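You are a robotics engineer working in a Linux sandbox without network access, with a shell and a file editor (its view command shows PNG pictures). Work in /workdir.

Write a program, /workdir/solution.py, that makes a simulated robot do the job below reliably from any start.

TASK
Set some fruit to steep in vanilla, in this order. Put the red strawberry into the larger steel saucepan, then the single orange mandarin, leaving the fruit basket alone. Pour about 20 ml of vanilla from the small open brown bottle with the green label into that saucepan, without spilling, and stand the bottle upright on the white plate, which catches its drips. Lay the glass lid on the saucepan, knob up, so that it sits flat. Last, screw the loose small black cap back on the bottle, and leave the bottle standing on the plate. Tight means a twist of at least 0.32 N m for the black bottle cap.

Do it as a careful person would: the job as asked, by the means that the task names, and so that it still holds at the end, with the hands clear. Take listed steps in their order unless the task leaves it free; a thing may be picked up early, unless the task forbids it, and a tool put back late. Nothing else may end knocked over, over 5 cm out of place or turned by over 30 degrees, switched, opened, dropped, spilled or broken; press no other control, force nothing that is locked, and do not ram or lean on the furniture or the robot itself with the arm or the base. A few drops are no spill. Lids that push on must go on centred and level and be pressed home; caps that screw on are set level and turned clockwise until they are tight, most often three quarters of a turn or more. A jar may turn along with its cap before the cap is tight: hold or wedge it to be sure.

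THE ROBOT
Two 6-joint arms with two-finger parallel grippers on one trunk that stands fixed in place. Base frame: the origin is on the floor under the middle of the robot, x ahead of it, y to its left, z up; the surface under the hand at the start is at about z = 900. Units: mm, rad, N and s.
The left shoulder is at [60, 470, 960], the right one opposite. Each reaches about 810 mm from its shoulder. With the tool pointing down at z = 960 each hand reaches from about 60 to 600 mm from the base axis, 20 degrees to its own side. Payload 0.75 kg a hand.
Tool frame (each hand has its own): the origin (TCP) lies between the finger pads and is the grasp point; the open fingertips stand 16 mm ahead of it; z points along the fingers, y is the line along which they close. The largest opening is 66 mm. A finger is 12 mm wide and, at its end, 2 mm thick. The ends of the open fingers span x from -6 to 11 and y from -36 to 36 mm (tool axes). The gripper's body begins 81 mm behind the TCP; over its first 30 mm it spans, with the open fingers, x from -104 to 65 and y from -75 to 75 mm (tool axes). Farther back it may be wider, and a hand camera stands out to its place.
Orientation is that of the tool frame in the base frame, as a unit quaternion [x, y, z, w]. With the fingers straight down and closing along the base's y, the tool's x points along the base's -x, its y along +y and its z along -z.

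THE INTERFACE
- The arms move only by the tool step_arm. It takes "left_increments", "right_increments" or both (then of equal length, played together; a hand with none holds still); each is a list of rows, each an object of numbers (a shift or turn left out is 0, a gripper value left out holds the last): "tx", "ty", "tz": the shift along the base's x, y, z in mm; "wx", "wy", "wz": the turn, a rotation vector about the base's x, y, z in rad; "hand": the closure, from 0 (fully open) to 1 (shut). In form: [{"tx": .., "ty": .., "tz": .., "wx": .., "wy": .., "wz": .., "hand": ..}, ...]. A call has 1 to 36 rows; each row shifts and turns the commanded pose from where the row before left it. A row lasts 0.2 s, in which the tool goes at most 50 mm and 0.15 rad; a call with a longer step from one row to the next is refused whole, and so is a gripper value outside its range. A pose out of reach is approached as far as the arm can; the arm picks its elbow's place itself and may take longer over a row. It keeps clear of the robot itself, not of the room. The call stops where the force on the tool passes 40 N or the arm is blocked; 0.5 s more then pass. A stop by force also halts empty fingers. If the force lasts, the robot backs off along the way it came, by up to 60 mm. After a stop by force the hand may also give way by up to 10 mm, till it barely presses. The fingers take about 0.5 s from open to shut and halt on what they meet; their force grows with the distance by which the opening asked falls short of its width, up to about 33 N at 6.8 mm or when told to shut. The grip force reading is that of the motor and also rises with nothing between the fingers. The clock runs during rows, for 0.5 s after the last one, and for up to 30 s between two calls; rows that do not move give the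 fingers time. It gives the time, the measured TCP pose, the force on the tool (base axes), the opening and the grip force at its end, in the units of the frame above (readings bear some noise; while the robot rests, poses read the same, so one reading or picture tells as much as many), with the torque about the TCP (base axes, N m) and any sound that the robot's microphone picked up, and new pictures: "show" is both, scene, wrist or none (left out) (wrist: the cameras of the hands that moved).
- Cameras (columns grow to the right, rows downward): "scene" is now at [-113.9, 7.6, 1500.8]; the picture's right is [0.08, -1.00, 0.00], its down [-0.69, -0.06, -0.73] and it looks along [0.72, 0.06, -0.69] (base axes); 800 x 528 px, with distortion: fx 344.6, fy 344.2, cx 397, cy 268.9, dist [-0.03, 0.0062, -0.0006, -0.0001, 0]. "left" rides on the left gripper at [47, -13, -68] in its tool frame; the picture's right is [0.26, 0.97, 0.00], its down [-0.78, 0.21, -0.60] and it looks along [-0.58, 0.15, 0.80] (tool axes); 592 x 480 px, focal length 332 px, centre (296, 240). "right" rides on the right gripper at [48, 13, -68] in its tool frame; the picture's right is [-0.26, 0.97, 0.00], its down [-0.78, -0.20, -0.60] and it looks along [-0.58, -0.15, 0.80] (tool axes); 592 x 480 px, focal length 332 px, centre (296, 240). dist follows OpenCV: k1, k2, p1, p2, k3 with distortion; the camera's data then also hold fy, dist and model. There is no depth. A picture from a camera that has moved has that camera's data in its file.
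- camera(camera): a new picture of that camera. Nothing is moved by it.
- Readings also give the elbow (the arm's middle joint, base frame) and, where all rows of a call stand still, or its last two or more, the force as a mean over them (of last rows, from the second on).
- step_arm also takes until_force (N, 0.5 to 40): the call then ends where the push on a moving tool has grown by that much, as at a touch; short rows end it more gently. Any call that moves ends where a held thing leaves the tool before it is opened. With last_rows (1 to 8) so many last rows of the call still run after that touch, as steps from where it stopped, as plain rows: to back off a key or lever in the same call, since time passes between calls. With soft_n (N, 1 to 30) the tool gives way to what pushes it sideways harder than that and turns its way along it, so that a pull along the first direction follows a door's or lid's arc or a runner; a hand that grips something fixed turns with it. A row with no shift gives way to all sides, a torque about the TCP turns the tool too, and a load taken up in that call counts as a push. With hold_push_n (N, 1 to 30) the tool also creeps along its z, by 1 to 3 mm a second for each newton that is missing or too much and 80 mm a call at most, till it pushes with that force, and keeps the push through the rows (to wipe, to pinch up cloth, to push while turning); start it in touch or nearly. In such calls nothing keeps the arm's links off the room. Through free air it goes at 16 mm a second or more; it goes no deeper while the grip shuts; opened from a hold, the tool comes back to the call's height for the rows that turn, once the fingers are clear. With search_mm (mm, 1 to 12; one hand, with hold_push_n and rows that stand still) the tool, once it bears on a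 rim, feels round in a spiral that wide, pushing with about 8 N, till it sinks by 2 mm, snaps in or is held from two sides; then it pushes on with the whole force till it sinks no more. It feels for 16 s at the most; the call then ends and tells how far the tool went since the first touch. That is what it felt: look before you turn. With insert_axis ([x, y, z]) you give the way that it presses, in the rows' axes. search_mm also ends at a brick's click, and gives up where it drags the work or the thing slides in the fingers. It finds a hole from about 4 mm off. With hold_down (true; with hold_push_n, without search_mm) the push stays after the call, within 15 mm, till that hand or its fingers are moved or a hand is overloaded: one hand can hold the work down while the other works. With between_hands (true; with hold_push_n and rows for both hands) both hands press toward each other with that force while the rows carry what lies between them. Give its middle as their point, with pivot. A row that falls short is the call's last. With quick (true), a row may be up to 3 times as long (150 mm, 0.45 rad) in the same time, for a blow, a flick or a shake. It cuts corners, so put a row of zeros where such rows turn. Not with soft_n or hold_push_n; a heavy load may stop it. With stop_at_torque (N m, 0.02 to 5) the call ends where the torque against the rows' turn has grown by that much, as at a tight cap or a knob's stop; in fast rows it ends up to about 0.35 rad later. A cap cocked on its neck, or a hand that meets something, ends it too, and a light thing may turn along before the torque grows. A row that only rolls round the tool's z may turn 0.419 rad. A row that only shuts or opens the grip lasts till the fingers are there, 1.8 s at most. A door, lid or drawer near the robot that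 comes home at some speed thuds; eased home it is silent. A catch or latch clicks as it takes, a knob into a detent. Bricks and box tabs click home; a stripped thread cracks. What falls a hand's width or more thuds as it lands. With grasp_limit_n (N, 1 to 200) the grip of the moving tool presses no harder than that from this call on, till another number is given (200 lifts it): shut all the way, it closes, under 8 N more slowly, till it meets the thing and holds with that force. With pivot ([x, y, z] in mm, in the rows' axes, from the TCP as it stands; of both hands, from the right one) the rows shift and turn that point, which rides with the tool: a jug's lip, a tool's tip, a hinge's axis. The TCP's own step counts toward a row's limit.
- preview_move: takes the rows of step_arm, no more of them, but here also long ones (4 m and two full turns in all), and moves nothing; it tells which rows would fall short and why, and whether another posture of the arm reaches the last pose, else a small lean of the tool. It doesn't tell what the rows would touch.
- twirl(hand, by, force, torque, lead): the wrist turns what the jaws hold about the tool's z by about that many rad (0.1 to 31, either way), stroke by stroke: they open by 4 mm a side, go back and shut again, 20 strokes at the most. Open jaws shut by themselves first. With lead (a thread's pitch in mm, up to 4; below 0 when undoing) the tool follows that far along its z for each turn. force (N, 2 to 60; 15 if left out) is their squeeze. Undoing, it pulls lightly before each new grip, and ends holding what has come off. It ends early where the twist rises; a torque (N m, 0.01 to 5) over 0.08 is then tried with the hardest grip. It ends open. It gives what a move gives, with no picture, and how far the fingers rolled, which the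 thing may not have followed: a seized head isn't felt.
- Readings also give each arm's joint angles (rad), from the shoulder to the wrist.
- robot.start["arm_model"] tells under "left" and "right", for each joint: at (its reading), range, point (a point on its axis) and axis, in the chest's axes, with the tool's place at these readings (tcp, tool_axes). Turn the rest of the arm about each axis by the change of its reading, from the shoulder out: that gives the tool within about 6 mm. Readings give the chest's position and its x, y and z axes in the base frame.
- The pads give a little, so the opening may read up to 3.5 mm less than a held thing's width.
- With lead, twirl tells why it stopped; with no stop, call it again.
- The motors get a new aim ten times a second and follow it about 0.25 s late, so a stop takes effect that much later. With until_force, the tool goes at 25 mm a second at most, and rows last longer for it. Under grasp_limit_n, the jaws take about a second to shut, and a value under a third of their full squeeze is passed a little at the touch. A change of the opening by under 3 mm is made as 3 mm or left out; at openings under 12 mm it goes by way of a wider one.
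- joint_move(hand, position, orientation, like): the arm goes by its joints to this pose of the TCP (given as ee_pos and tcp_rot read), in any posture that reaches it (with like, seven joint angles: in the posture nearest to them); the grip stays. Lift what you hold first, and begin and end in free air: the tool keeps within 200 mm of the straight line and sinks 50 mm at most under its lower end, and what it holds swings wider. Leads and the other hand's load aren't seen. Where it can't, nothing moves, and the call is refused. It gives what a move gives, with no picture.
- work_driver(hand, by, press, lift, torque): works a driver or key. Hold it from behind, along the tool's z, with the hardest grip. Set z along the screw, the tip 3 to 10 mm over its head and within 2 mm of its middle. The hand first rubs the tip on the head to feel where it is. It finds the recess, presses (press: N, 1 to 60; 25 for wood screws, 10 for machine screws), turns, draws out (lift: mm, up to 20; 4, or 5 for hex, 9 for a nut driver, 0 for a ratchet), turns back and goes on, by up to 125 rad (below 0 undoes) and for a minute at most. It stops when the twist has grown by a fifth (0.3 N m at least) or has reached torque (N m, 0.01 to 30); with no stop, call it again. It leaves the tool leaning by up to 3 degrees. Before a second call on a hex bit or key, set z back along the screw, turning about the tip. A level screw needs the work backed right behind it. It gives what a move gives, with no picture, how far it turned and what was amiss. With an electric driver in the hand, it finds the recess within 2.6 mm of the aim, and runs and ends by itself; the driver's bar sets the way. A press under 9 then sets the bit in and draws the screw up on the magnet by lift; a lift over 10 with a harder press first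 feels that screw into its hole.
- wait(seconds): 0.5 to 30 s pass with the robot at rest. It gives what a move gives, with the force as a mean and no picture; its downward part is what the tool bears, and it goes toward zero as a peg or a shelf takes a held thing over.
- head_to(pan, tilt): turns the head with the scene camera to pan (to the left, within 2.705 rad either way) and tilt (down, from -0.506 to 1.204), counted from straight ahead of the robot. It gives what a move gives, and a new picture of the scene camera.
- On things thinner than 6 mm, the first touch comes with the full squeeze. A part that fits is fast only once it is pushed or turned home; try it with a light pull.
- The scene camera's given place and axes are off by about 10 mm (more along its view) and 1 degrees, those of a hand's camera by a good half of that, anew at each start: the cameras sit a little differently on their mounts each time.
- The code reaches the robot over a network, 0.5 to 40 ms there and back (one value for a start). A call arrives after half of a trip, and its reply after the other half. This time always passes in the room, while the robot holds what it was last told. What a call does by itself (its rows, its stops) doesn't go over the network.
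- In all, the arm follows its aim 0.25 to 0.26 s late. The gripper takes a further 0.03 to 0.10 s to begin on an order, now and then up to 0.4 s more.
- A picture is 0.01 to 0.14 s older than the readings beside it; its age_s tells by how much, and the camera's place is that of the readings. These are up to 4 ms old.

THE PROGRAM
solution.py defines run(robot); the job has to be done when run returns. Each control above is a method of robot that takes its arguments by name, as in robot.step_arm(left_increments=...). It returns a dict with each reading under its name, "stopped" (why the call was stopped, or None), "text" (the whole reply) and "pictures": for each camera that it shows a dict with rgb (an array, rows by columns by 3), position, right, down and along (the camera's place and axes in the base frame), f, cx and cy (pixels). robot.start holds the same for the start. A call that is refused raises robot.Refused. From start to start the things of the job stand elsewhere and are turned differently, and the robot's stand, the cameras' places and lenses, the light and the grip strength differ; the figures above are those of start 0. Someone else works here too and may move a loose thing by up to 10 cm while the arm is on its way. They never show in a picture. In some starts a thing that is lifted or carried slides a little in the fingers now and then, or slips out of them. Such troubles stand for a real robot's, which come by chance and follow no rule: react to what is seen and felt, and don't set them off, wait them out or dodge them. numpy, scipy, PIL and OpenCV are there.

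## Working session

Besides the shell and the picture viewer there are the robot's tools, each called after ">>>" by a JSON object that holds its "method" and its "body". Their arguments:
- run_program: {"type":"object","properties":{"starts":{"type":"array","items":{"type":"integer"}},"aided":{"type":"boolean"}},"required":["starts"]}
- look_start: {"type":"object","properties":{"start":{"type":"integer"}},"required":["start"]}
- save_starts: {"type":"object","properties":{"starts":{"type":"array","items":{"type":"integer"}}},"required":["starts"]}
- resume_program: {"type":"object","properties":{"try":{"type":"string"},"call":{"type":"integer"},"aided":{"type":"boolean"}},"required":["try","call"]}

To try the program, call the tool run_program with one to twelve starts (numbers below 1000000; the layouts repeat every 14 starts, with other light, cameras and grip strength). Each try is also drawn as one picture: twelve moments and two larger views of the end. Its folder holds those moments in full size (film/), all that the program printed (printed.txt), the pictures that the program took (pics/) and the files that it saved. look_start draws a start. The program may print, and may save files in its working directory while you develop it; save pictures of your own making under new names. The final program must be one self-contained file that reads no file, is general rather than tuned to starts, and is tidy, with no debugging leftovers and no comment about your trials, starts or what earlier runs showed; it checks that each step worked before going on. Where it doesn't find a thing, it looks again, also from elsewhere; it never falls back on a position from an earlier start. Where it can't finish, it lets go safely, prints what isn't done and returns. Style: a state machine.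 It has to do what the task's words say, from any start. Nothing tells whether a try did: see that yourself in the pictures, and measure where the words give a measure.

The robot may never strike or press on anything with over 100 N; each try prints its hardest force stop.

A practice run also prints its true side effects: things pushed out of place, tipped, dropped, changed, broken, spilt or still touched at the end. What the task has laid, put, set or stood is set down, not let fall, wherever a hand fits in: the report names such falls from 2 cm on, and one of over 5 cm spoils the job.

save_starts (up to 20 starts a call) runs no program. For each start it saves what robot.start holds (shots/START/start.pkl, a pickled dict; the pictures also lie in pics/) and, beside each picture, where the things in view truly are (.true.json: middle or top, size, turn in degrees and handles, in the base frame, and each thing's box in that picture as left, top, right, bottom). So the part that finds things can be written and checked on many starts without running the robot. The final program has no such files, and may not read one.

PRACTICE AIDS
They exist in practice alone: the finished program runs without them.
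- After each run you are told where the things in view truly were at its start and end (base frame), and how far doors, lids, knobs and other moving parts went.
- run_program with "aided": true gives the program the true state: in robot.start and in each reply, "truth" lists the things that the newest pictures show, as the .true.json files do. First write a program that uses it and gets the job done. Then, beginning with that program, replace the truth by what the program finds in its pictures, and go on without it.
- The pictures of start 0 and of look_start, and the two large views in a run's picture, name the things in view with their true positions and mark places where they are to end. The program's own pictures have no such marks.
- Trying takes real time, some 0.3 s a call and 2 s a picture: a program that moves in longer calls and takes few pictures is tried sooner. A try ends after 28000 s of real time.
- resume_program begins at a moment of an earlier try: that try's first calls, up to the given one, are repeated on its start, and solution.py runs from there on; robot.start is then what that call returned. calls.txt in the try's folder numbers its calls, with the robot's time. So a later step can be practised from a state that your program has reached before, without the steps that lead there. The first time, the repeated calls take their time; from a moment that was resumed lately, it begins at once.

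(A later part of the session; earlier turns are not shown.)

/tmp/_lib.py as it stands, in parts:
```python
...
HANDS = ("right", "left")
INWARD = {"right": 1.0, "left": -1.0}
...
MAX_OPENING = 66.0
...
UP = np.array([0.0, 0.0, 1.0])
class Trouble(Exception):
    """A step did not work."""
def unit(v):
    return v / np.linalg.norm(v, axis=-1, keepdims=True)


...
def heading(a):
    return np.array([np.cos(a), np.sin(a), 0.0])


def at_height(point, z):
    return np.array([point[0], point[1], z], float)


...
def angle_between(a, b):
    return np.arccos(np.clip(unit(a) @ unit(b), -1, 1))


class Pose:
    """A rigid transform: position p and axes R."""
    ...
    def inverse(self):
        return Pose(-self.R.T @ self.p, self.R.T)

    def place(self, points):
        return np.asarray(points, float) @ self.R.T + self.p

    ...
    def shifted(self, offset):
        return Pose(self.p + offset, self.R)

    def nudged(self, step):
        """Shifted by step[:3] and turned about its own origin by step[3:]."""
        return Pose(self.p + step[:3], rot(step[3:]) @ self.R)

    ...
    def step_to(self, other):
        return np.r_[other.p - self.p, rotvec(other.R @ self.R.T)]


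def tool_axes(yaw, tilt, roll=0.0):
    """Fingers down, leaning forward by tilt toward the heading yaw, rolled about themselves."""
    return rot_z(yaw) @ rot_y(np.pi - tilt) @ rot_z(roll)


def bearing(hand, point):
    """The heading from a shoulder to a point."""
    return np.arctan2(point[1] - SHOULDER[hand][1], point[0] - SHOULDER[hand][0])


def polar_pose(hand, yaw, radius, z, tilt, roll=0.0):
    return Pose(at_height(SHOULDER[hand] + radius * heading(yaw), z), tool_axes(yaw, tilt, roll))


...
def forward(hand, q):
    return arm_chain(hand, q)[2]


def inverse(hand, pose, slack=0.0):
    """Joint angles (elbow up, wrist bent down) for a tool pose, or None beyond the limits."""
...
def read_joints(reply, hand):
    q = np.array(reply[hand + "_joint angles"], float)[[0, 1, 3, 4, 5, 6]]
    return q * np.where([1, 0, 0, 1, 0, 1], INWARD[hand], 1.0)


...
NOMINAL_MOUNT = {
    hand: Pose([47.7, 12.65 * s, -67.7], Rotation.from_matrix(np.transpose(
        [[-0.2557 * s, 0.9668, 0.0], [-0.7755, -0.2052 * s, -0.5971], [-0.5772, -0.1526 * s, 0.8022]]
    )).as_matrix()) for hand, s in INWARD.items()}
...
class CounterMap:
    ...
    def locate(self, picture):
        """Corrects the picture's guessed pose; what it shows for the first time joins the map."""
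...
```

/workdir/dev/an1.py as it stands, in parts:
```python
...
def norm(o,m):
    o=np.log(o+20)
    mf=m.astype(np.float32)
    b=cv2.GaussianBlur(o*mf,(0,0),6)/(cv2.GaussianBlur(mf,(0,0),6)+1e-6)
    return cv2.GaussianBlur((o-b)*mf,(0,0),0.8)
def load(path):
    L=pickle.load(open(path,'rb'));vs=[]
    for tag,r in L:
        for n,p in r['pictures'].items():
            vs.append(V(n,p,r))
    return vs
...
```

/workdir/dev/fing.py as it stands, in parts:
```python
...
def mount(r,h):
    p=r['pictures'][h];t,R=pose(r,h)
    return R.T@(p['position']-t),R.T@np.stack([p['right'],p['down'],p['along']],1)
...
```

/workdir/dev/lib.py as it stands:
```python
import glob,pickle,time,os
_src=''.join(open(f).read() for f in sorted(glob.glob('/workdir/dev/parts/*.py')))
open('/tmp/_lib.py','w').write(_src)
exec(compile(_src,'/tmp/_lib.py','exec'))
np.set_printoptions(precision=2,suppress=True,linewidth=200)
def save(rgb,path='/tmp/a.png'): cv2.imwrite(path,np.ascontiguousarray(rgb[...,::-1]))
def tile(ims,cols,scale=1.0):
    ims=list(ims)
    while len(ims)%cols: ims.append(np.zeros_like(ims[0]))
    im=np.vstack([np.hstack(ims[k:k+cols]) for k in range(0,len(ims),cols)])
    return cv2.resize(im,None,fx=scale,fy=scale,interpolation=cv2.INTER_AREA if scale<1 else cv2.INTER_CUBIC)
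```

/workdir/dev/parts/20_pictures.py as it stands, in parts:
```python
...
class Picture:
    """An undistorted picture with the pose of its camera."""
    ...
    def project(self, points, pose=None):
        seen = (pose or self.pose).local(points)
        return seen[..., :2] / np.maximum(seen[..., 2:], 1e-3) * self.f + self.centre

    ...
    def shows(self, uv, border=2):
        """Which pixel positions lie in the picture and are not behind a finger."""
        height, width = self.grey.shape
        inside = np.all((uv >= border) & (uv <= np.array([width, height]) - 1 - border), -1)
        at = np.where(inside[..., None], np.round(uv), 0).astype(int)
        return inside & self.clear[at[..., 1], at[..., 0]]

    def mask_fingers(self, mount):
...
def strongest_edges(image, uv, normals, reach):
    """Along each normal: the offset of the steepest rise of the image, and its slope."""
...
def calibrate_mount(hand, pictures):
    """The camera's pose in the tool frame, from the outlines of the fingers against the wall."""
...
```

View /tmp/a.png

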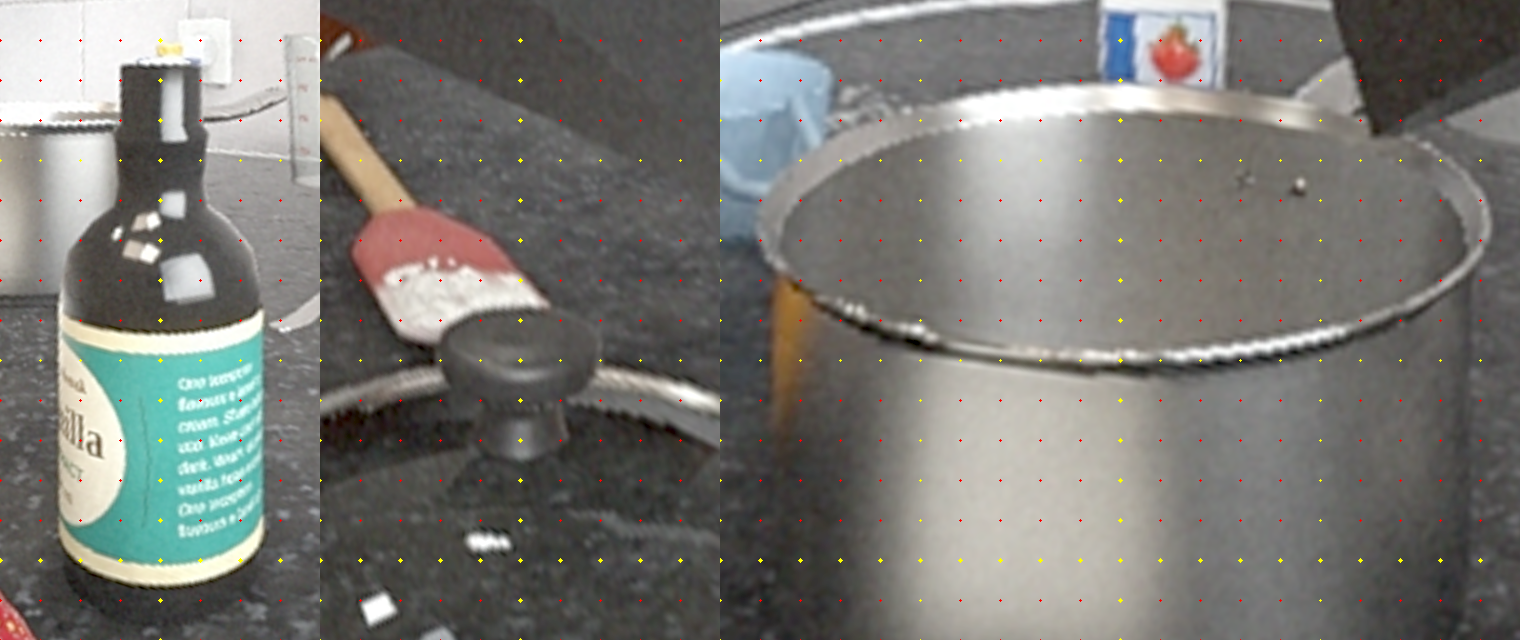

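View /tmp/b.png

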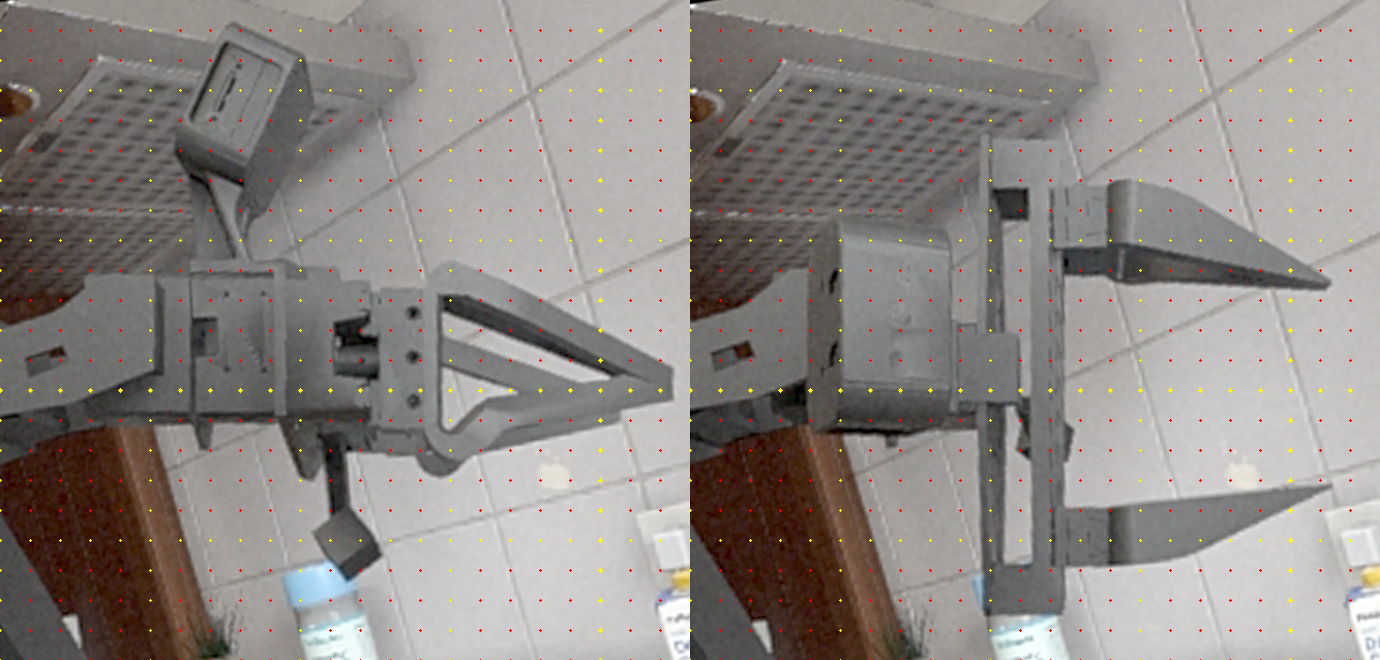

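```bash
cd /workdir/dev
cat > parts/50_arms.py <<'EOF'
# ----------------------------------------------------------------------------------------------
# The arms
# ----------------------------------------------------------------------------------------------

DEAD_BAND = np.array([0.002, 0.016, 0.008, 0.002, 0.002, 0.002])
SAG = np.array([0.0, 0.014, 0.007, 0.0, 0.002, 0.0])
OFFSET_SPREAD = np.array([0.01, 0.008, 0.008, 0.04, 0.02, 0.03])
ROW_KEYS = ("tx", "ty", "tz", "wx", "wy", "wz")
MAX_ROWS = 36


def jacobian(hand, q):
    pose = forward(hand, q)
    return np.transpose([pose.step_to(forward(hand, q + 1e-5 * d)) / 1e-5 for d in np.eye(6)])


def eased(count):
    """Shares of a move after each row, gentle at both ends."""
    t = np.arange(1, count + 1) / count
    return t - 0.7 * np.sin(2 * np.pi * t) / (2 * np.pi)


class Rig:
    """The robot, its latest readings and the map that its cameras go by."""

    def __init__(self, robot):
        self.robot, self.readings, self.map = robot, dict(robot.start), None
        self.arms = {hand: Arm(self, hand) for hand in HANDS}

    def call(self, control, **arguments):
        try:
            reply = getattr(self.robot, control)(**arguments)
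        except self.robot.Refused as refusal:
            raise Trouble(f"{control} was refused: {refusal}") from refusal
        self.readings.update(reply)
        return reply


class Arm:
    """One arm. Its poses are true ones: the readings corrected by what its camera has seen."""

    def __init__(self, rig, hand):
        self.rig, self.hand = rig, hand
        self.mount = NOMINAL_MOUNT[hand]
        self.offset = np.zeros(6)    # true joint angles less their readings
        self.rest = np.zeros(3)      # the position error that those offsets leave
        self.wound = np.zeros(6)     # where each joint stands in its friction's dead band

    @property
    def joints(self):
        return read_joints(self.rig.readings, self.hand) + self.offset

    @property
    def pose(self):
        return forward(self.hand, self.joints).shifted(self.rest)

    @property
    def opening(self):
        return self.rig.readings[self.hand + "_gripper_width"]

    def solve(self, pose):
        q = inverse(self.hand, pose.shifted(-self.rest), slack=1.0)
        if q is None:
            raise Trouble(f"the {self.hand} arm cannot reach {np.round(pose.p)}")
        return q

    def picture(self):
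        reply = self.rig.call("camera", camera=self.hand)
        picture = Picture(reply["pictures"][self.hand], self.hand, self.opening)
        picture.pose = self.pose @ self.mount
        picture.mask_fingers(self.mount)
        return picture

    def look(self):
        """A picture whose pose, and the arm's with it, is corrected on the counter's speckles."""
        picture = self.picture()
        self.rig.map.locate(picture)
        if picture.located:
            self.believe(picture.pose @ self.mount.inverse())
        return picture

    def believe(self, pose):
        weight = 1 / np.array([0.7, 0.7, 0.7, 0.001, 0.001, 0.001])
        for _ in range(2):
            J = jacobian(self.hand, self.joints) * weight[:, None]
            error = forward(self.hand, self.joints).step_to(pose) * weight
            self.offset = self.offset + np.linalg.solve(J.T @ J + np.diag(OFFSET_SPREAD**-2), J.T @ error)
        self.rest = pose.p - forward(self.hand, self.joints).p

    def play(self, path, still=1, **options):
        """Leads the joints through the path, a row for each entry, ahead by their friction."""
        first = previous = self.joints
        wound = self.wound
        aims = [previous + wound - SAG]
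        for q in path:
            ahead = np.where(np.abs(q - previous) > 0.0004, np.sign(q - previous) * DEAD_BAND, wound)
            if len(aims) == 1 and abs(ahead[1] - wound[1]) > 0.008:
                aims.append(previous + ahead - SAG)
            aims.append(q + ahead - SAG)
            previous, wound = q, ahead
        poses = [forward(self.hand, aim - self.offset) for aim in aims]
        rows = []
        for step in (a.step_to(b) for a, b in zip(poses, poses[1:])):
            parts = int(max(np.linalg.norm(step[:3]) / 49, np.linalg.norm(step[3:]) / 0.147)) + 1
            rows += [dict(zip(ROW_KEYS, map(float, step / parts)))] * parts
        rows += [{}] * still
        for begin in range(0, len(rows), MAX_ROWS):
            reply = self.rig.call("step_arm", **{self.hand + "_increments": rows[begin:begin + MAX_ROWS]},
                                  **options)
            if reply["stopped"]:
                self.wound = np.zeros(6)
                return reply["stopped"]
        self.wound = np.clip(wound + previous - self.joints, -DEAD_BAND, DEAD_BAND)
        return None

    def rows_for(self, goal, speed):
        step = self.pose.step_to(goal)
        return int(max(np.linalg.norm(step[:3]) / (0.2 * speed), np.linalg.norm(step[3:]) * 700 / speed)) + 1

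    def swing(self, goal, speed=150):
        """Goes to the pose by the joints' shortest way."""
        start, end = self.joints, self.solve(goal)
        count = max(self.rows_for(goal, speed), int(np.abs(end - start).max() * 1000 / speed))
        return self.play([start + share * (end - start) for share in eased(count)])

    def line(self, goal, speed=100, **options):
        """Goes to the pose in a straight line."""
        start = self.pose
        step = start.step_to(goal)
        shares = eased(self.rows_for(goal, speed))
        return self.play([self.solve(start.nudged(share * step)) for share in shares], **options)

    def settle(self, goal, within=1.0, tries=5):
        """Creeps up to a near pose, leaving the smallest corrections to the wrist."""
        weight = 1 / np.array([1, 1, 1, 0.012, 0.012, 0.012])
        for _ in range(tries):
            error = self.pose.step_to(goal) * weight
            if np.linalg.norm(error[:3]) < within and np.linalg.norm(error[3:]) < max(within, 1):
                break
            J = jacobian(self.hand, self.joints) * weight[:, None]
            reluctance = np.array([100, 150, 60, 15, 15, 15.0])
            step = np.linalg.solve(J.T @ J + np.diag(reluctance**2), J.T @ error)
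            step[np.abs(step) < 0.0008] = 0
            if self.play([self.joints + step / 2, self.joints + step]):
                break
        return np.linalg.norm(self.pose.p - goal.p)

    def grip(self, opening, force=200, rows=3):
        """Opens or shuts the fingers; returns the opening at which they come to rest."""
        closure = float(np.clip(1 - opening / MAX_OPENING, 0, 1))
        self.rig.call("step_arm", **{self.hand + "_increments": [{"hand": closure}] + [{}] * rows},
                      grasp_limit_n=force)
        return self.opening


EOF
cat > devkit.py <<'EOF'
import pickle, os, time
np.set_printoptions(precision=2,suppress=True,linewidth=200)
class Spy:
    def __init__(s,robot): s.robot=robot;s.start=robot.start;s.Refused=robot.Refused;s.truth={};s.n=0;s.note(robot.start);s.notes=[]
    def note(s,r):
        for t in r.get('truth',[]) or []: s.truth[t['name']]=t
    def __getattr__(s,name):
        def f(**k):
            r=getattr(s.robot,name)(**k);s.note(r);s.n+=1;s.last=r
            if r.get('stopped'): print('  [%d] STOP %s'%(s.n,r['stopped']))
            for l in r['text'].split('\n'):
                if 'sound' in l or 'heard' in l: print('  [%d] %s'%(s.n,l))
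            return r
        return f
KEEP=[]
def keep(tag,*x): KEEP.append((tag,)+x);return x[0]
def dump(rig=None):
    for k in KEEP:
        for p in k:
            if isinstance(p,Picture): p.grey=None
    pickle.dump([tuple({**x.__dict__,'pose':(x.pose.p,x.pose.R),'clear':np.packbits(x.clear)} if isinstance(x,Picture) else (x.p,x.R) if isinstance(x,Pose) else x for x in k) for k in KEEP],open('keep.pkl','wb'))
def park(arm): arm.swing(polar_pose(arm.hand,-INWARD[arm.hand]*0.1,230,1180,0),200)
def startup(rig):
    P=[]
    for h,arm in rig.arms.items():
        s=INWARD[h];arm.swing(polar_pose(h,s*0.35,380,1220,1.25),200);pics=[]
        for o in (66,46,26):
            arm.grip(o);pics.append(arm.picture())
        for p in pics: p.clear[:]=True
        arm.mount=calibrate_mount(h,pics);arm.grip(66);park(arm)
    for h,arm in rig.arms.items():
        s=INWARD[h]
        for yaw in (0.25,0.6,0.95): arm.swing(polar_pose(h,s*yaw,330,1130,-0.1),200);P.append(arm.picture())
        for yaw in (0.9,0.6,0.3): arm.swing(polar_pose(h,s*yaw,600,1130,0.8,s*2.95),200);P.append(arm.picture())
        park(arm)
    rig.map=CounterMap(P)
    for arm in rig.arms.values():
        arm.swing(polar_pose(arm.hand,INWARD[arm.hand]*0.4,330,1130,0),200);arm.look()
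    return P
def circ(pics,c,r,z,pol=-1,free=[0,1],reach=(10,4,2.5)):
    x=np.array([c[0],c[1],z,r],float);a=np.linspace(0,2*np.pi,120,endpoint=False);D=np.c_[np.cos(a),np.sin(a),0*a]
    for re in reach:
        obs=[]
        for p in pics:
            uv=p.project(x[:3]+x[3]*D);t=unit(np.roll(uv,-1,0)-np.roll(uv,1,0));n=t[:,::-1]*[1,-1]
            n*=np.sign(((uv-uv.mean(0))*n).sum(1))[:,None]
            off,sl=strongest_edges(pol*cv2.GaussianBlur(p.grey,(0,0),0.6),uv,n,re)
            ok=p.shows(uv,10)&(sl>8)
            if ok.sum()>20: obs.append((p,D[ok],(uv+off[:,None]*n)[ok],n[ok]))
        def f(y):
            xx=x.copy();xx[free]=y
            return np.concatenate([((p.project(xx[:3]+xx[3]*d)-q)*n).sum(1) for p,d,q,n in obs])
        x[free]=least_squares(f,x[free],loss='cauchy',f_scale=re/6).x
    return x[:3]
def tomap(spy,P):
    T=spy.truth;pan=T['saucepan'];src=np.array([T['side plate']['centre'][:2],(np.array(pan['centre'])-83*heading(np.radians(pan['yaw'])))[:2],T['saucepan lid']['centre'][:2]])
    dst=np.array([circ(P,c,r,z)[:2] for c,r,z in zip(src,(100,89.2,89.9),(920.4,992.7,910.7))])
    a=src@[1,1j];b=dst@[1,1j];k=np.vdot(a-a.mean(),b-b.mean())/np.vdot(a-a.mean(),a-a.mean())
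    def f(name):
        c=spy.truth[name]['centre'];w=(c[0]+1j*c[1]-a.mean())*k+b.mean();return np.array([w.real,w.imag,c[2]])
    return f,dst
def aim_camera(arm,eye,target,roll=0.0):
    "tool pose with the camera at eye looking at target"
    d=unit(np.array(target,float)-eye);R=tool_axes(np.arctan2(d[1],d[0]),0,roll);a=R@arm.mount.R[:,2]
    yaw=np.arctan2(d[1],d[0]);best=least_squares(lambda x:tool_axes(x[0],x[1],roll)@arm.mount.R[:,2]-d,[yaw,0.5]).x
    R=tool_axes(*best,roll);return Pose(eye-R@arm.mount.p,R)
def run(robot):
    spy=Spy(robot);rig=Rig(spy)
    try: body(rig,spy)
    finally: dump()
EOF
cat >> lib.py <<'EOF'
def loadkeep(path):
    out=[]
    for k in pickle.load(open(path,'rb')):
        row=[]
        for x in k:
            if isinstance(x,dict) and 'rgb' in x and 'pose' in x:
                p=Picture.__new__(Picture);p.__dict__.update(x);p.pose=Pose(*x['pose']);p.grey=cv2.cvtColor(p.rgb,cv2.COLOR_RGB2GRAY).astype(np.float32);p.clear=np.unpackbits(x['clear'])[:p.grey.size].reshape(p.grey.shape)>0;x=p
            elif isinstance(x,tuple) and len(x)==2 and getattr(x[1],'shape',0)==(3,3): x=Pose(*x)
            row.append(x)
        out.append(row)
    return out
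EOF
cat > exp.sh <<'EOF'
#!/bin/bash
cd /workdir/dev; cat parts/[1-6]*.py devkit.py $1 > ../solution.py
EOF
chmod +x exp.sh
cat > e4.py <<'EOF'
def body(rig,spy):
    P=startup(rig);where,(plate,pan,lid)=tomap(spy,P)
    R,L=rig.arms['right'],rig.arms['left']
    bottle=at_height(where('vanilla extract bottle'),900);print(spy.truth['vanilla extract bottle'])
    yaw=bearing('right',bottle);G=Pose(bottle+[0,0,50],tool_axes(yaw,np.radians(60)))
    pre=G.shifted(-70*G.R[:,2]+[0,0,10])
    R.swing(pre.shifted([0,0,80]));R.look();R.line(pre);p=keep('pre',R.look());print(p.located,R.pose.step_to(pre),R.settle(pre))
    R.line(G,50);print(R.pose.step_to(G));p=keep('at',R.look());print(p.located,R.pose.step_to(G),R.settle(G))
    print('grip',R.grip(0),rig.readings['right_grip_force']);p=keep('held',R.look())
    held=R.pose.inverse()@Pose(bottle)
    R.line(G.shifted([0,0,130]),50);p=keep('lifted',R.look());print(spy.truth['vanilla extract bottle'],R.pose.place(held.place([0,0,62])))
    # observer
    eye=at_height(pan,1120)+130*heading(bearing('left',pan)+np.pi+0.1)
    L.swing(aim_camera(L,eye,at_height(pan,985)));keep('obs',L.look())
    rb=bearing('right',pan);a=heading(rb-0.35);m=np.cross(UP,a)
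    mouth=at_height(pan,1065)-15*heading(rb)
    def pourpose(psi):
        Rt=tool_axes(rb-0.35,np.radians(75),-psi);R0=tool_axes(rb-0.35,np.radians(75),-1.45)
        return Pose(mouth-R0@held.place([0,0,123.5]),Rt)
    print([inverse('right',pourpose(x)) for x in (0,1.4)])
    R.swing(pourpose(0).shifted([0,0,40]),80);R.line(pourpose(0.8),60);R.settle(pourpose(0.8))
    print('lift',(R.pose@held).R[:,2],m)
    rig.call('head_to',pan=0.05,tilt=0.7)
    for k in range(30):
        R.play([R.joints-[0,0,0,0,0,0.035]],still=3)
        th=np.degrees(angle_between((R.pose@held).R[:,2],UP))
        p=keep('pour',L.picture(),th,R.pose@held)
        if k%3==0: keep('own',R.look(),th)
        T=spy.truth
        print(k,'th %.1f'%th,'t',rig.readings['time'],[{a:b for a,b in T[n].items() if a not in('name','size','box','handles','foot_top_z','yaw')} for n in ('vanilla extract bottle','saucepan')])
    R.line(pourpose(0.3),60);keep('after',L.picture())
    R.swing(G.shifted([0,0,130]),80);R.line(G.shifted([0,0,10]),50);R.look();R.line(G,20);R.grip(66);R.line(pre);print(spy.truth)
EOF
./exp.sh e4.py
```

```text
(no output)
```

>>> {"method": "run_program", "body": {"starts": [3], "aided": true}}

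```text
start 3: the program crashed; ended at 85 s after 50 calls; force stops 0; side effects: none; picture: runs/006_start3/film.png
truly, at the start (base frame, mm): strawberry middle [320.0, -243.0, 922.0], turned -131.0 degrees; saucepan middle [693.0, 30.0, 949.0], turned 0.0 degrees; mandarin middle [566.0, 181.0, 923.0], turned 89.0 degrees; vanilla extract bottle middle [500.0, -159.0, 962.0], turned 170.0 degrees; side plate middle [395.0, -10.0, 910.0], turned -90.0 degrees; saucepan lid middle [371.0, 237.0, 929.0], turned 81.0 degrees; silicone spatula middle [430.0, 500.0, 906.0], turned -90.0 degrees; ramekin middle [650.0, -410.0, 923.0], turned -90.0 degrees; hob power key middle [644.0, 505.0, 903.0], slid to -0.0 (shut 0.0, open 2.0); hob plus key middle [644.0, 542.0, 903.0], slid to -0.0 (shut 0.0, open 2.0); hob minus key middle [644.0, 570.0, 903.0], slid to -0.0 (shut 0.0, open 2.0)
truly, at the end (base frame, mm): strawberry middle [320.0, -243.0, 922.0], turned -131.0 degrees; saucepan middle [693.0, 30.0, 949.0], turned 0.0 degrees; mandarin middle [566.0, 181.0, 923.0], turned 89.0 degrees; vanilla extract bottle middle [500.0, -159.0, 962.0], turned 170.0 degrees; side plate middle [395.0, -10.0, 910.0], turned -90.0 degrees; saucepan lid middle [371.0, 237.0, 929.0], turned 81.0 degrees; black bottle cap middle [395.0, -62.0, 914.0], turned -90.0 degrees; silicone spatula middle [430.0, 500.0, 906.0], turned -90.0 degrees; teaspoon middle [680.0, -200.0, 907.0], turned -4.0 degrees; whisk middle [730.0, -290.0, 927.0], turned 3.0 degrees; spoon middle [690.0, -135.0, 909.0], turned 2.0 degrees; ramekin middle [650.0, -410.0, 923.0], turned -90.0 degrees; hob power key middle [644.0, 505.0, 903.0], slid to -0.0 (shut 0.0, open 2.0);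 top baking drawer middle [495.0, 365.0, 756.0], slid to 0.0 (shut 0.0, open 380.0); hob plus key middle [644.0, 542.0, 903.0], slid to -0.0 (shut 0.0, open 2.0); measuring cup middle [704.0, 253.0, 928.0], turned -125.0 degrees
truly, parts that move: hob power key slides from 0 (shut) to 2 (open) mm: -0 at the start, -0 to -0 on the way, -0 at the end; hob plus key slides from 0 (shut) to 2 (open) mm: -0 at the start, -0 to -0 on the way, -0 at the end; hob minus key slides from 0 (shut) to 2 (open) mm: -0 at the start, -0 to -0 on the way, -0 at the end; dial turns from 0 (shut) to 355 (open) degrees: 0 at the start, 0 to 0 on the way, 0 at the end; top baking drawer slides from 0 (shut) to 380 (open) mm: 0 at the start, 0 to 0 on the way, 0 at the end; back right ring key slides from 0 (shut) to 2 (open) mm: -0 at the start, -0 to -0 on the way, -0 at the end; front right ring key slides from 0 (shut) to 2 (open) mm: -0 at the start, -0 to -0 on the way, -0 at the end; back left ring key slides from 0 (shut) to 2 (open) mm: -0 at the start, -0 to -0 on the way, -0 at the end
{'name': 'vanilla extract bottle', 'centre': [500.0, -159.0, 962.0], 'size': [49.0, 49.0, 124.0], 'yaw': 170.0, 'tilt': 0, 'foot_top_z': [900.0, 1023.0]}
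Traceback (most recent call last):
  File "solution.py", line 660, in run
    try: body(rig,spy)
         ~~~~^^^^^^^^^
  File "solution.py", line 668, in body
    R.swing(pre.shifted([0,0,80]));R.look();R.line(pre);p=keep('pre',R.look());print(p.located,R.pose.step_to(pre),R.settle(pre))
                                            ~~~~~~^^^^^
  File "solution.py", line 567, in line
    return self.play([self.solve(start.nudged(share * step)) for share in shares], **options)
                      ~~~~~~~~~~^^^^^^^^^^^^^^^^^^^^^^^^^^^^
  File "solution.py", line 500, in solve
    raise Trouble(f"the {self.hand} arm cannot reach {np.round(pose.p)}")
<run_path>.Trouble: the right arm cannot reach [ 449. -198. 1005.]
```

```bash
cd /workdir; ls dev dev/parts runs; cat dev/parts/10_geometry.py
```

```text
dev:
an1.py
an2.py
an3.py
devkit.py
e2.py
e3.py
e4.py
exp.sh
fing.pkl
fing.py
kin0.py
lib.py
mont.py
parts
t1.py
t2.py

dev/parts:
10_geometry.py
20_pictures.py
30_map.py
50_arms.py

runs:
002_start0
003_start0
004_start0
005_start0
005_start1
005_start13
005_start2
005_start5
005_start6
005_start8
005_start9
006_start3
import cv2
import numpy as np
from scipy.ndimage import map_coordinates
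from scipy.optimize import least_squares
from scipy.spatial import cKDTree
from scipy.spatial.transform import Rotation

# ----------------------------------------------------------------------------------------------
# Geometry and kinematics (mm, rad)
# ----------------------------------------------------------------------------------------------

HANDS = ("right", "left")
INWARD = {"right": 1.0, "left": -1.0}
OTHER = {"right": "left", "left": "right"}
SHOULDER = {"right": np.array([60.0, -470.0, 960.0]), "left": np.array([60.0, 470.0, 960.0])}
UPPER_ARM, FOREARM, HAND_LENGTH, UPPER_BEND = 305.9, 300.0, 199.7, 0.1965
JOINT_LOW = np.array([-3.0, -1.75, 0.42, -3.0, -1.78, -3.02])
JOINT_HIGH = np.array([3.0, 1.17, 3.0, 3.0, 2.16, 3.02])
MAX_OPENING = 66.0
COUNTER = 900.0
UP = np.array([0.0, 0.0, 1.0])


class Trouble(Exception):
    """A step did not work."""


def unit(v):
    return v / np.linalg.norm(v, axis=-1, keepdims=True)


def rot(vector):
    return Rotation.from_rotvec(vector).as_matrix()


def rotvec(matrix):
    return Rotation.from_matrix(matrix).as_rotvec()


def rot_y(a):
    return np.array([[np.cos(a), 0, np.sin(a)], [0, 1, 0], [-np.sin(a), 0, np.cos(a)]])


def rot_z(a):
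    return np.array([[np.cos(a), -np.sin(a), 0], [np.sin(a), np.cos(a), 0], [0, 0, 1]])


def heading(a):
    return np.array([np.cos(a), np.sin(a), 0.0])


def at_height(point, z):
    return np.array([point[0], point[1], z], float)


def flat_distance(a, b):
    return np.linalg.norm(np.asarray(a)[..., :2] - np.asarray(b)[..., :2], axis=-1)


def angle_between(a, b):
    return np.arccos(np.clip(unit(a) @ unit(b), -1, 1))


class Pose:
    """A rigid transform: position p and axes R."""

    def __init__(self, p=(0.0, 0.0, 0.0), R=np.eye(3)):
        self.p, self.R = np.array(p, float), np.array(R, float)

    def __matmul__(self, other):
        return Pose(self.p + self.R @ other.p, self.R @ other.R)

    def inverse(self):
        return Pose(-self.R.T @ self.p, self.R.T)

    def place(self, points):
        return np.asarray(points, float) @ self.R.T + self.p

    def local(self, points):
        return (np.asarray(points, float) - self.p) @ self.R

    def shifted(self, offset):
        return Pose(self.p + offset, self.R)

    def nudged(self, step):
        """Shifted by step[:3] and turned about its own origin by step[3:]."""
        return Pose(self.p + step[:3], rot(step[3:]) @ self.R)

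    def turned(self, vector, pivot):
        return Pose(pivot + rot(vector) @ (self.p - pivot), rot(vector) @ self.R)

    def step_to(self, other):
        return np.r_[other.p - self.p, rotvec(other.R @ self.R.T)]


def tool_axes(yaw, tilt, roll=0.0):
    """Fingers down, leaning forward by tilt toward the heading yaw, rolled about themselves."""
    return rot_z(yaw) @ rot_y(np.pi - tilt) @ rot_z(roll)


def bearing(hand, point):
    """The heading from a shoulder to a point."""
    return np.arctan2(point[1] - SHOULDER[hand][1], point[0] - SHOULDER[hand][0])


def polar_pose(hand, yaw, radius, z, tilt, roll=0.0):
    return Pose(at_height(SHOULDER[hand] + radius * heading(yaw), z), tool_axes(yaw, tilt, roll))


def arm_chain(hand, q):
    """Elbow, wrist and tool pose at the joint angles q."""
    elbow = SHOULDER[hand] + UPPER_ARM * (rot_z(q[0]) @ rot_y(q[1] + UPPER_BEND))[:, 2]
    forearm = rot_z(q[0]) @ rot_y(q[1] + q[2])
    wrist = elbow + FOREARM * forearm[:, 2]
    axes = forearm @ rot_z(q[3]) @ rot_y(q[4]) @ rot_z(q[5])
    return elbow, wrist, Pose(wrist + HAND_LENGTH * axes[:, 2], axes)


def forward(hand, q):
    return arm_chain(hand, q)[2]


def inverse(hand, pose, slack=0.0):
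    """Joint angles (elbow up, wrist bent down) for a tool pose, or None beyond the limits."""
    wrist = pose.p - HAND_LENGTH * pose.R[:, 2] - SHOULDER[hand]
    span = np.linalg.norm(wrist)
    if not 100 < span < UPPER_ARM + FOREARM:
        return None
    yaw = np.arctan2(wrist[1], wrist[0])
    lean = np.arctan2(np.hypot(wrist[0], wrist[1]), wrist[2])
    upper = lean - np.arccos((UPPER_ARM**2 + span**2 - FOREARM**2) / (2 * UPPER_ARM * span))
    fore = lean + np.arccos((FOREARM**2 + span**2 - UPPER_ARM**2) / (2 * FOREARM * span))
    W = (rot_z(yaw) @ rot_y(fore)).T @ pose.R
    q = np.array([yaw, upper - UPPER_BEND, fore - upper + UPPER_BEND, np.arctan2(W[1, 2], W[0, 2]),
                  np.arccos(np.clip(W[2, 2], -1, 1)), np.arctan2(W[2, 1], -W[2, 0])])
    margin = slack * np.array([0.03, 0.03, 0.15, 0.03, 0.03, 0.03])
    return q if np.all((q > JOINT_LOW - margin) & (q < JOINT_HIGH + margin)) else None


def read_joints(reply, hand):
    q = np.array(reply[hand + "_joint angles"], float)[[0, 1, 3, 4, 5, 6]]
    return q * np.where([1, 0, 0, 1, 0, 1], INWARD[hand], 1.0)
```

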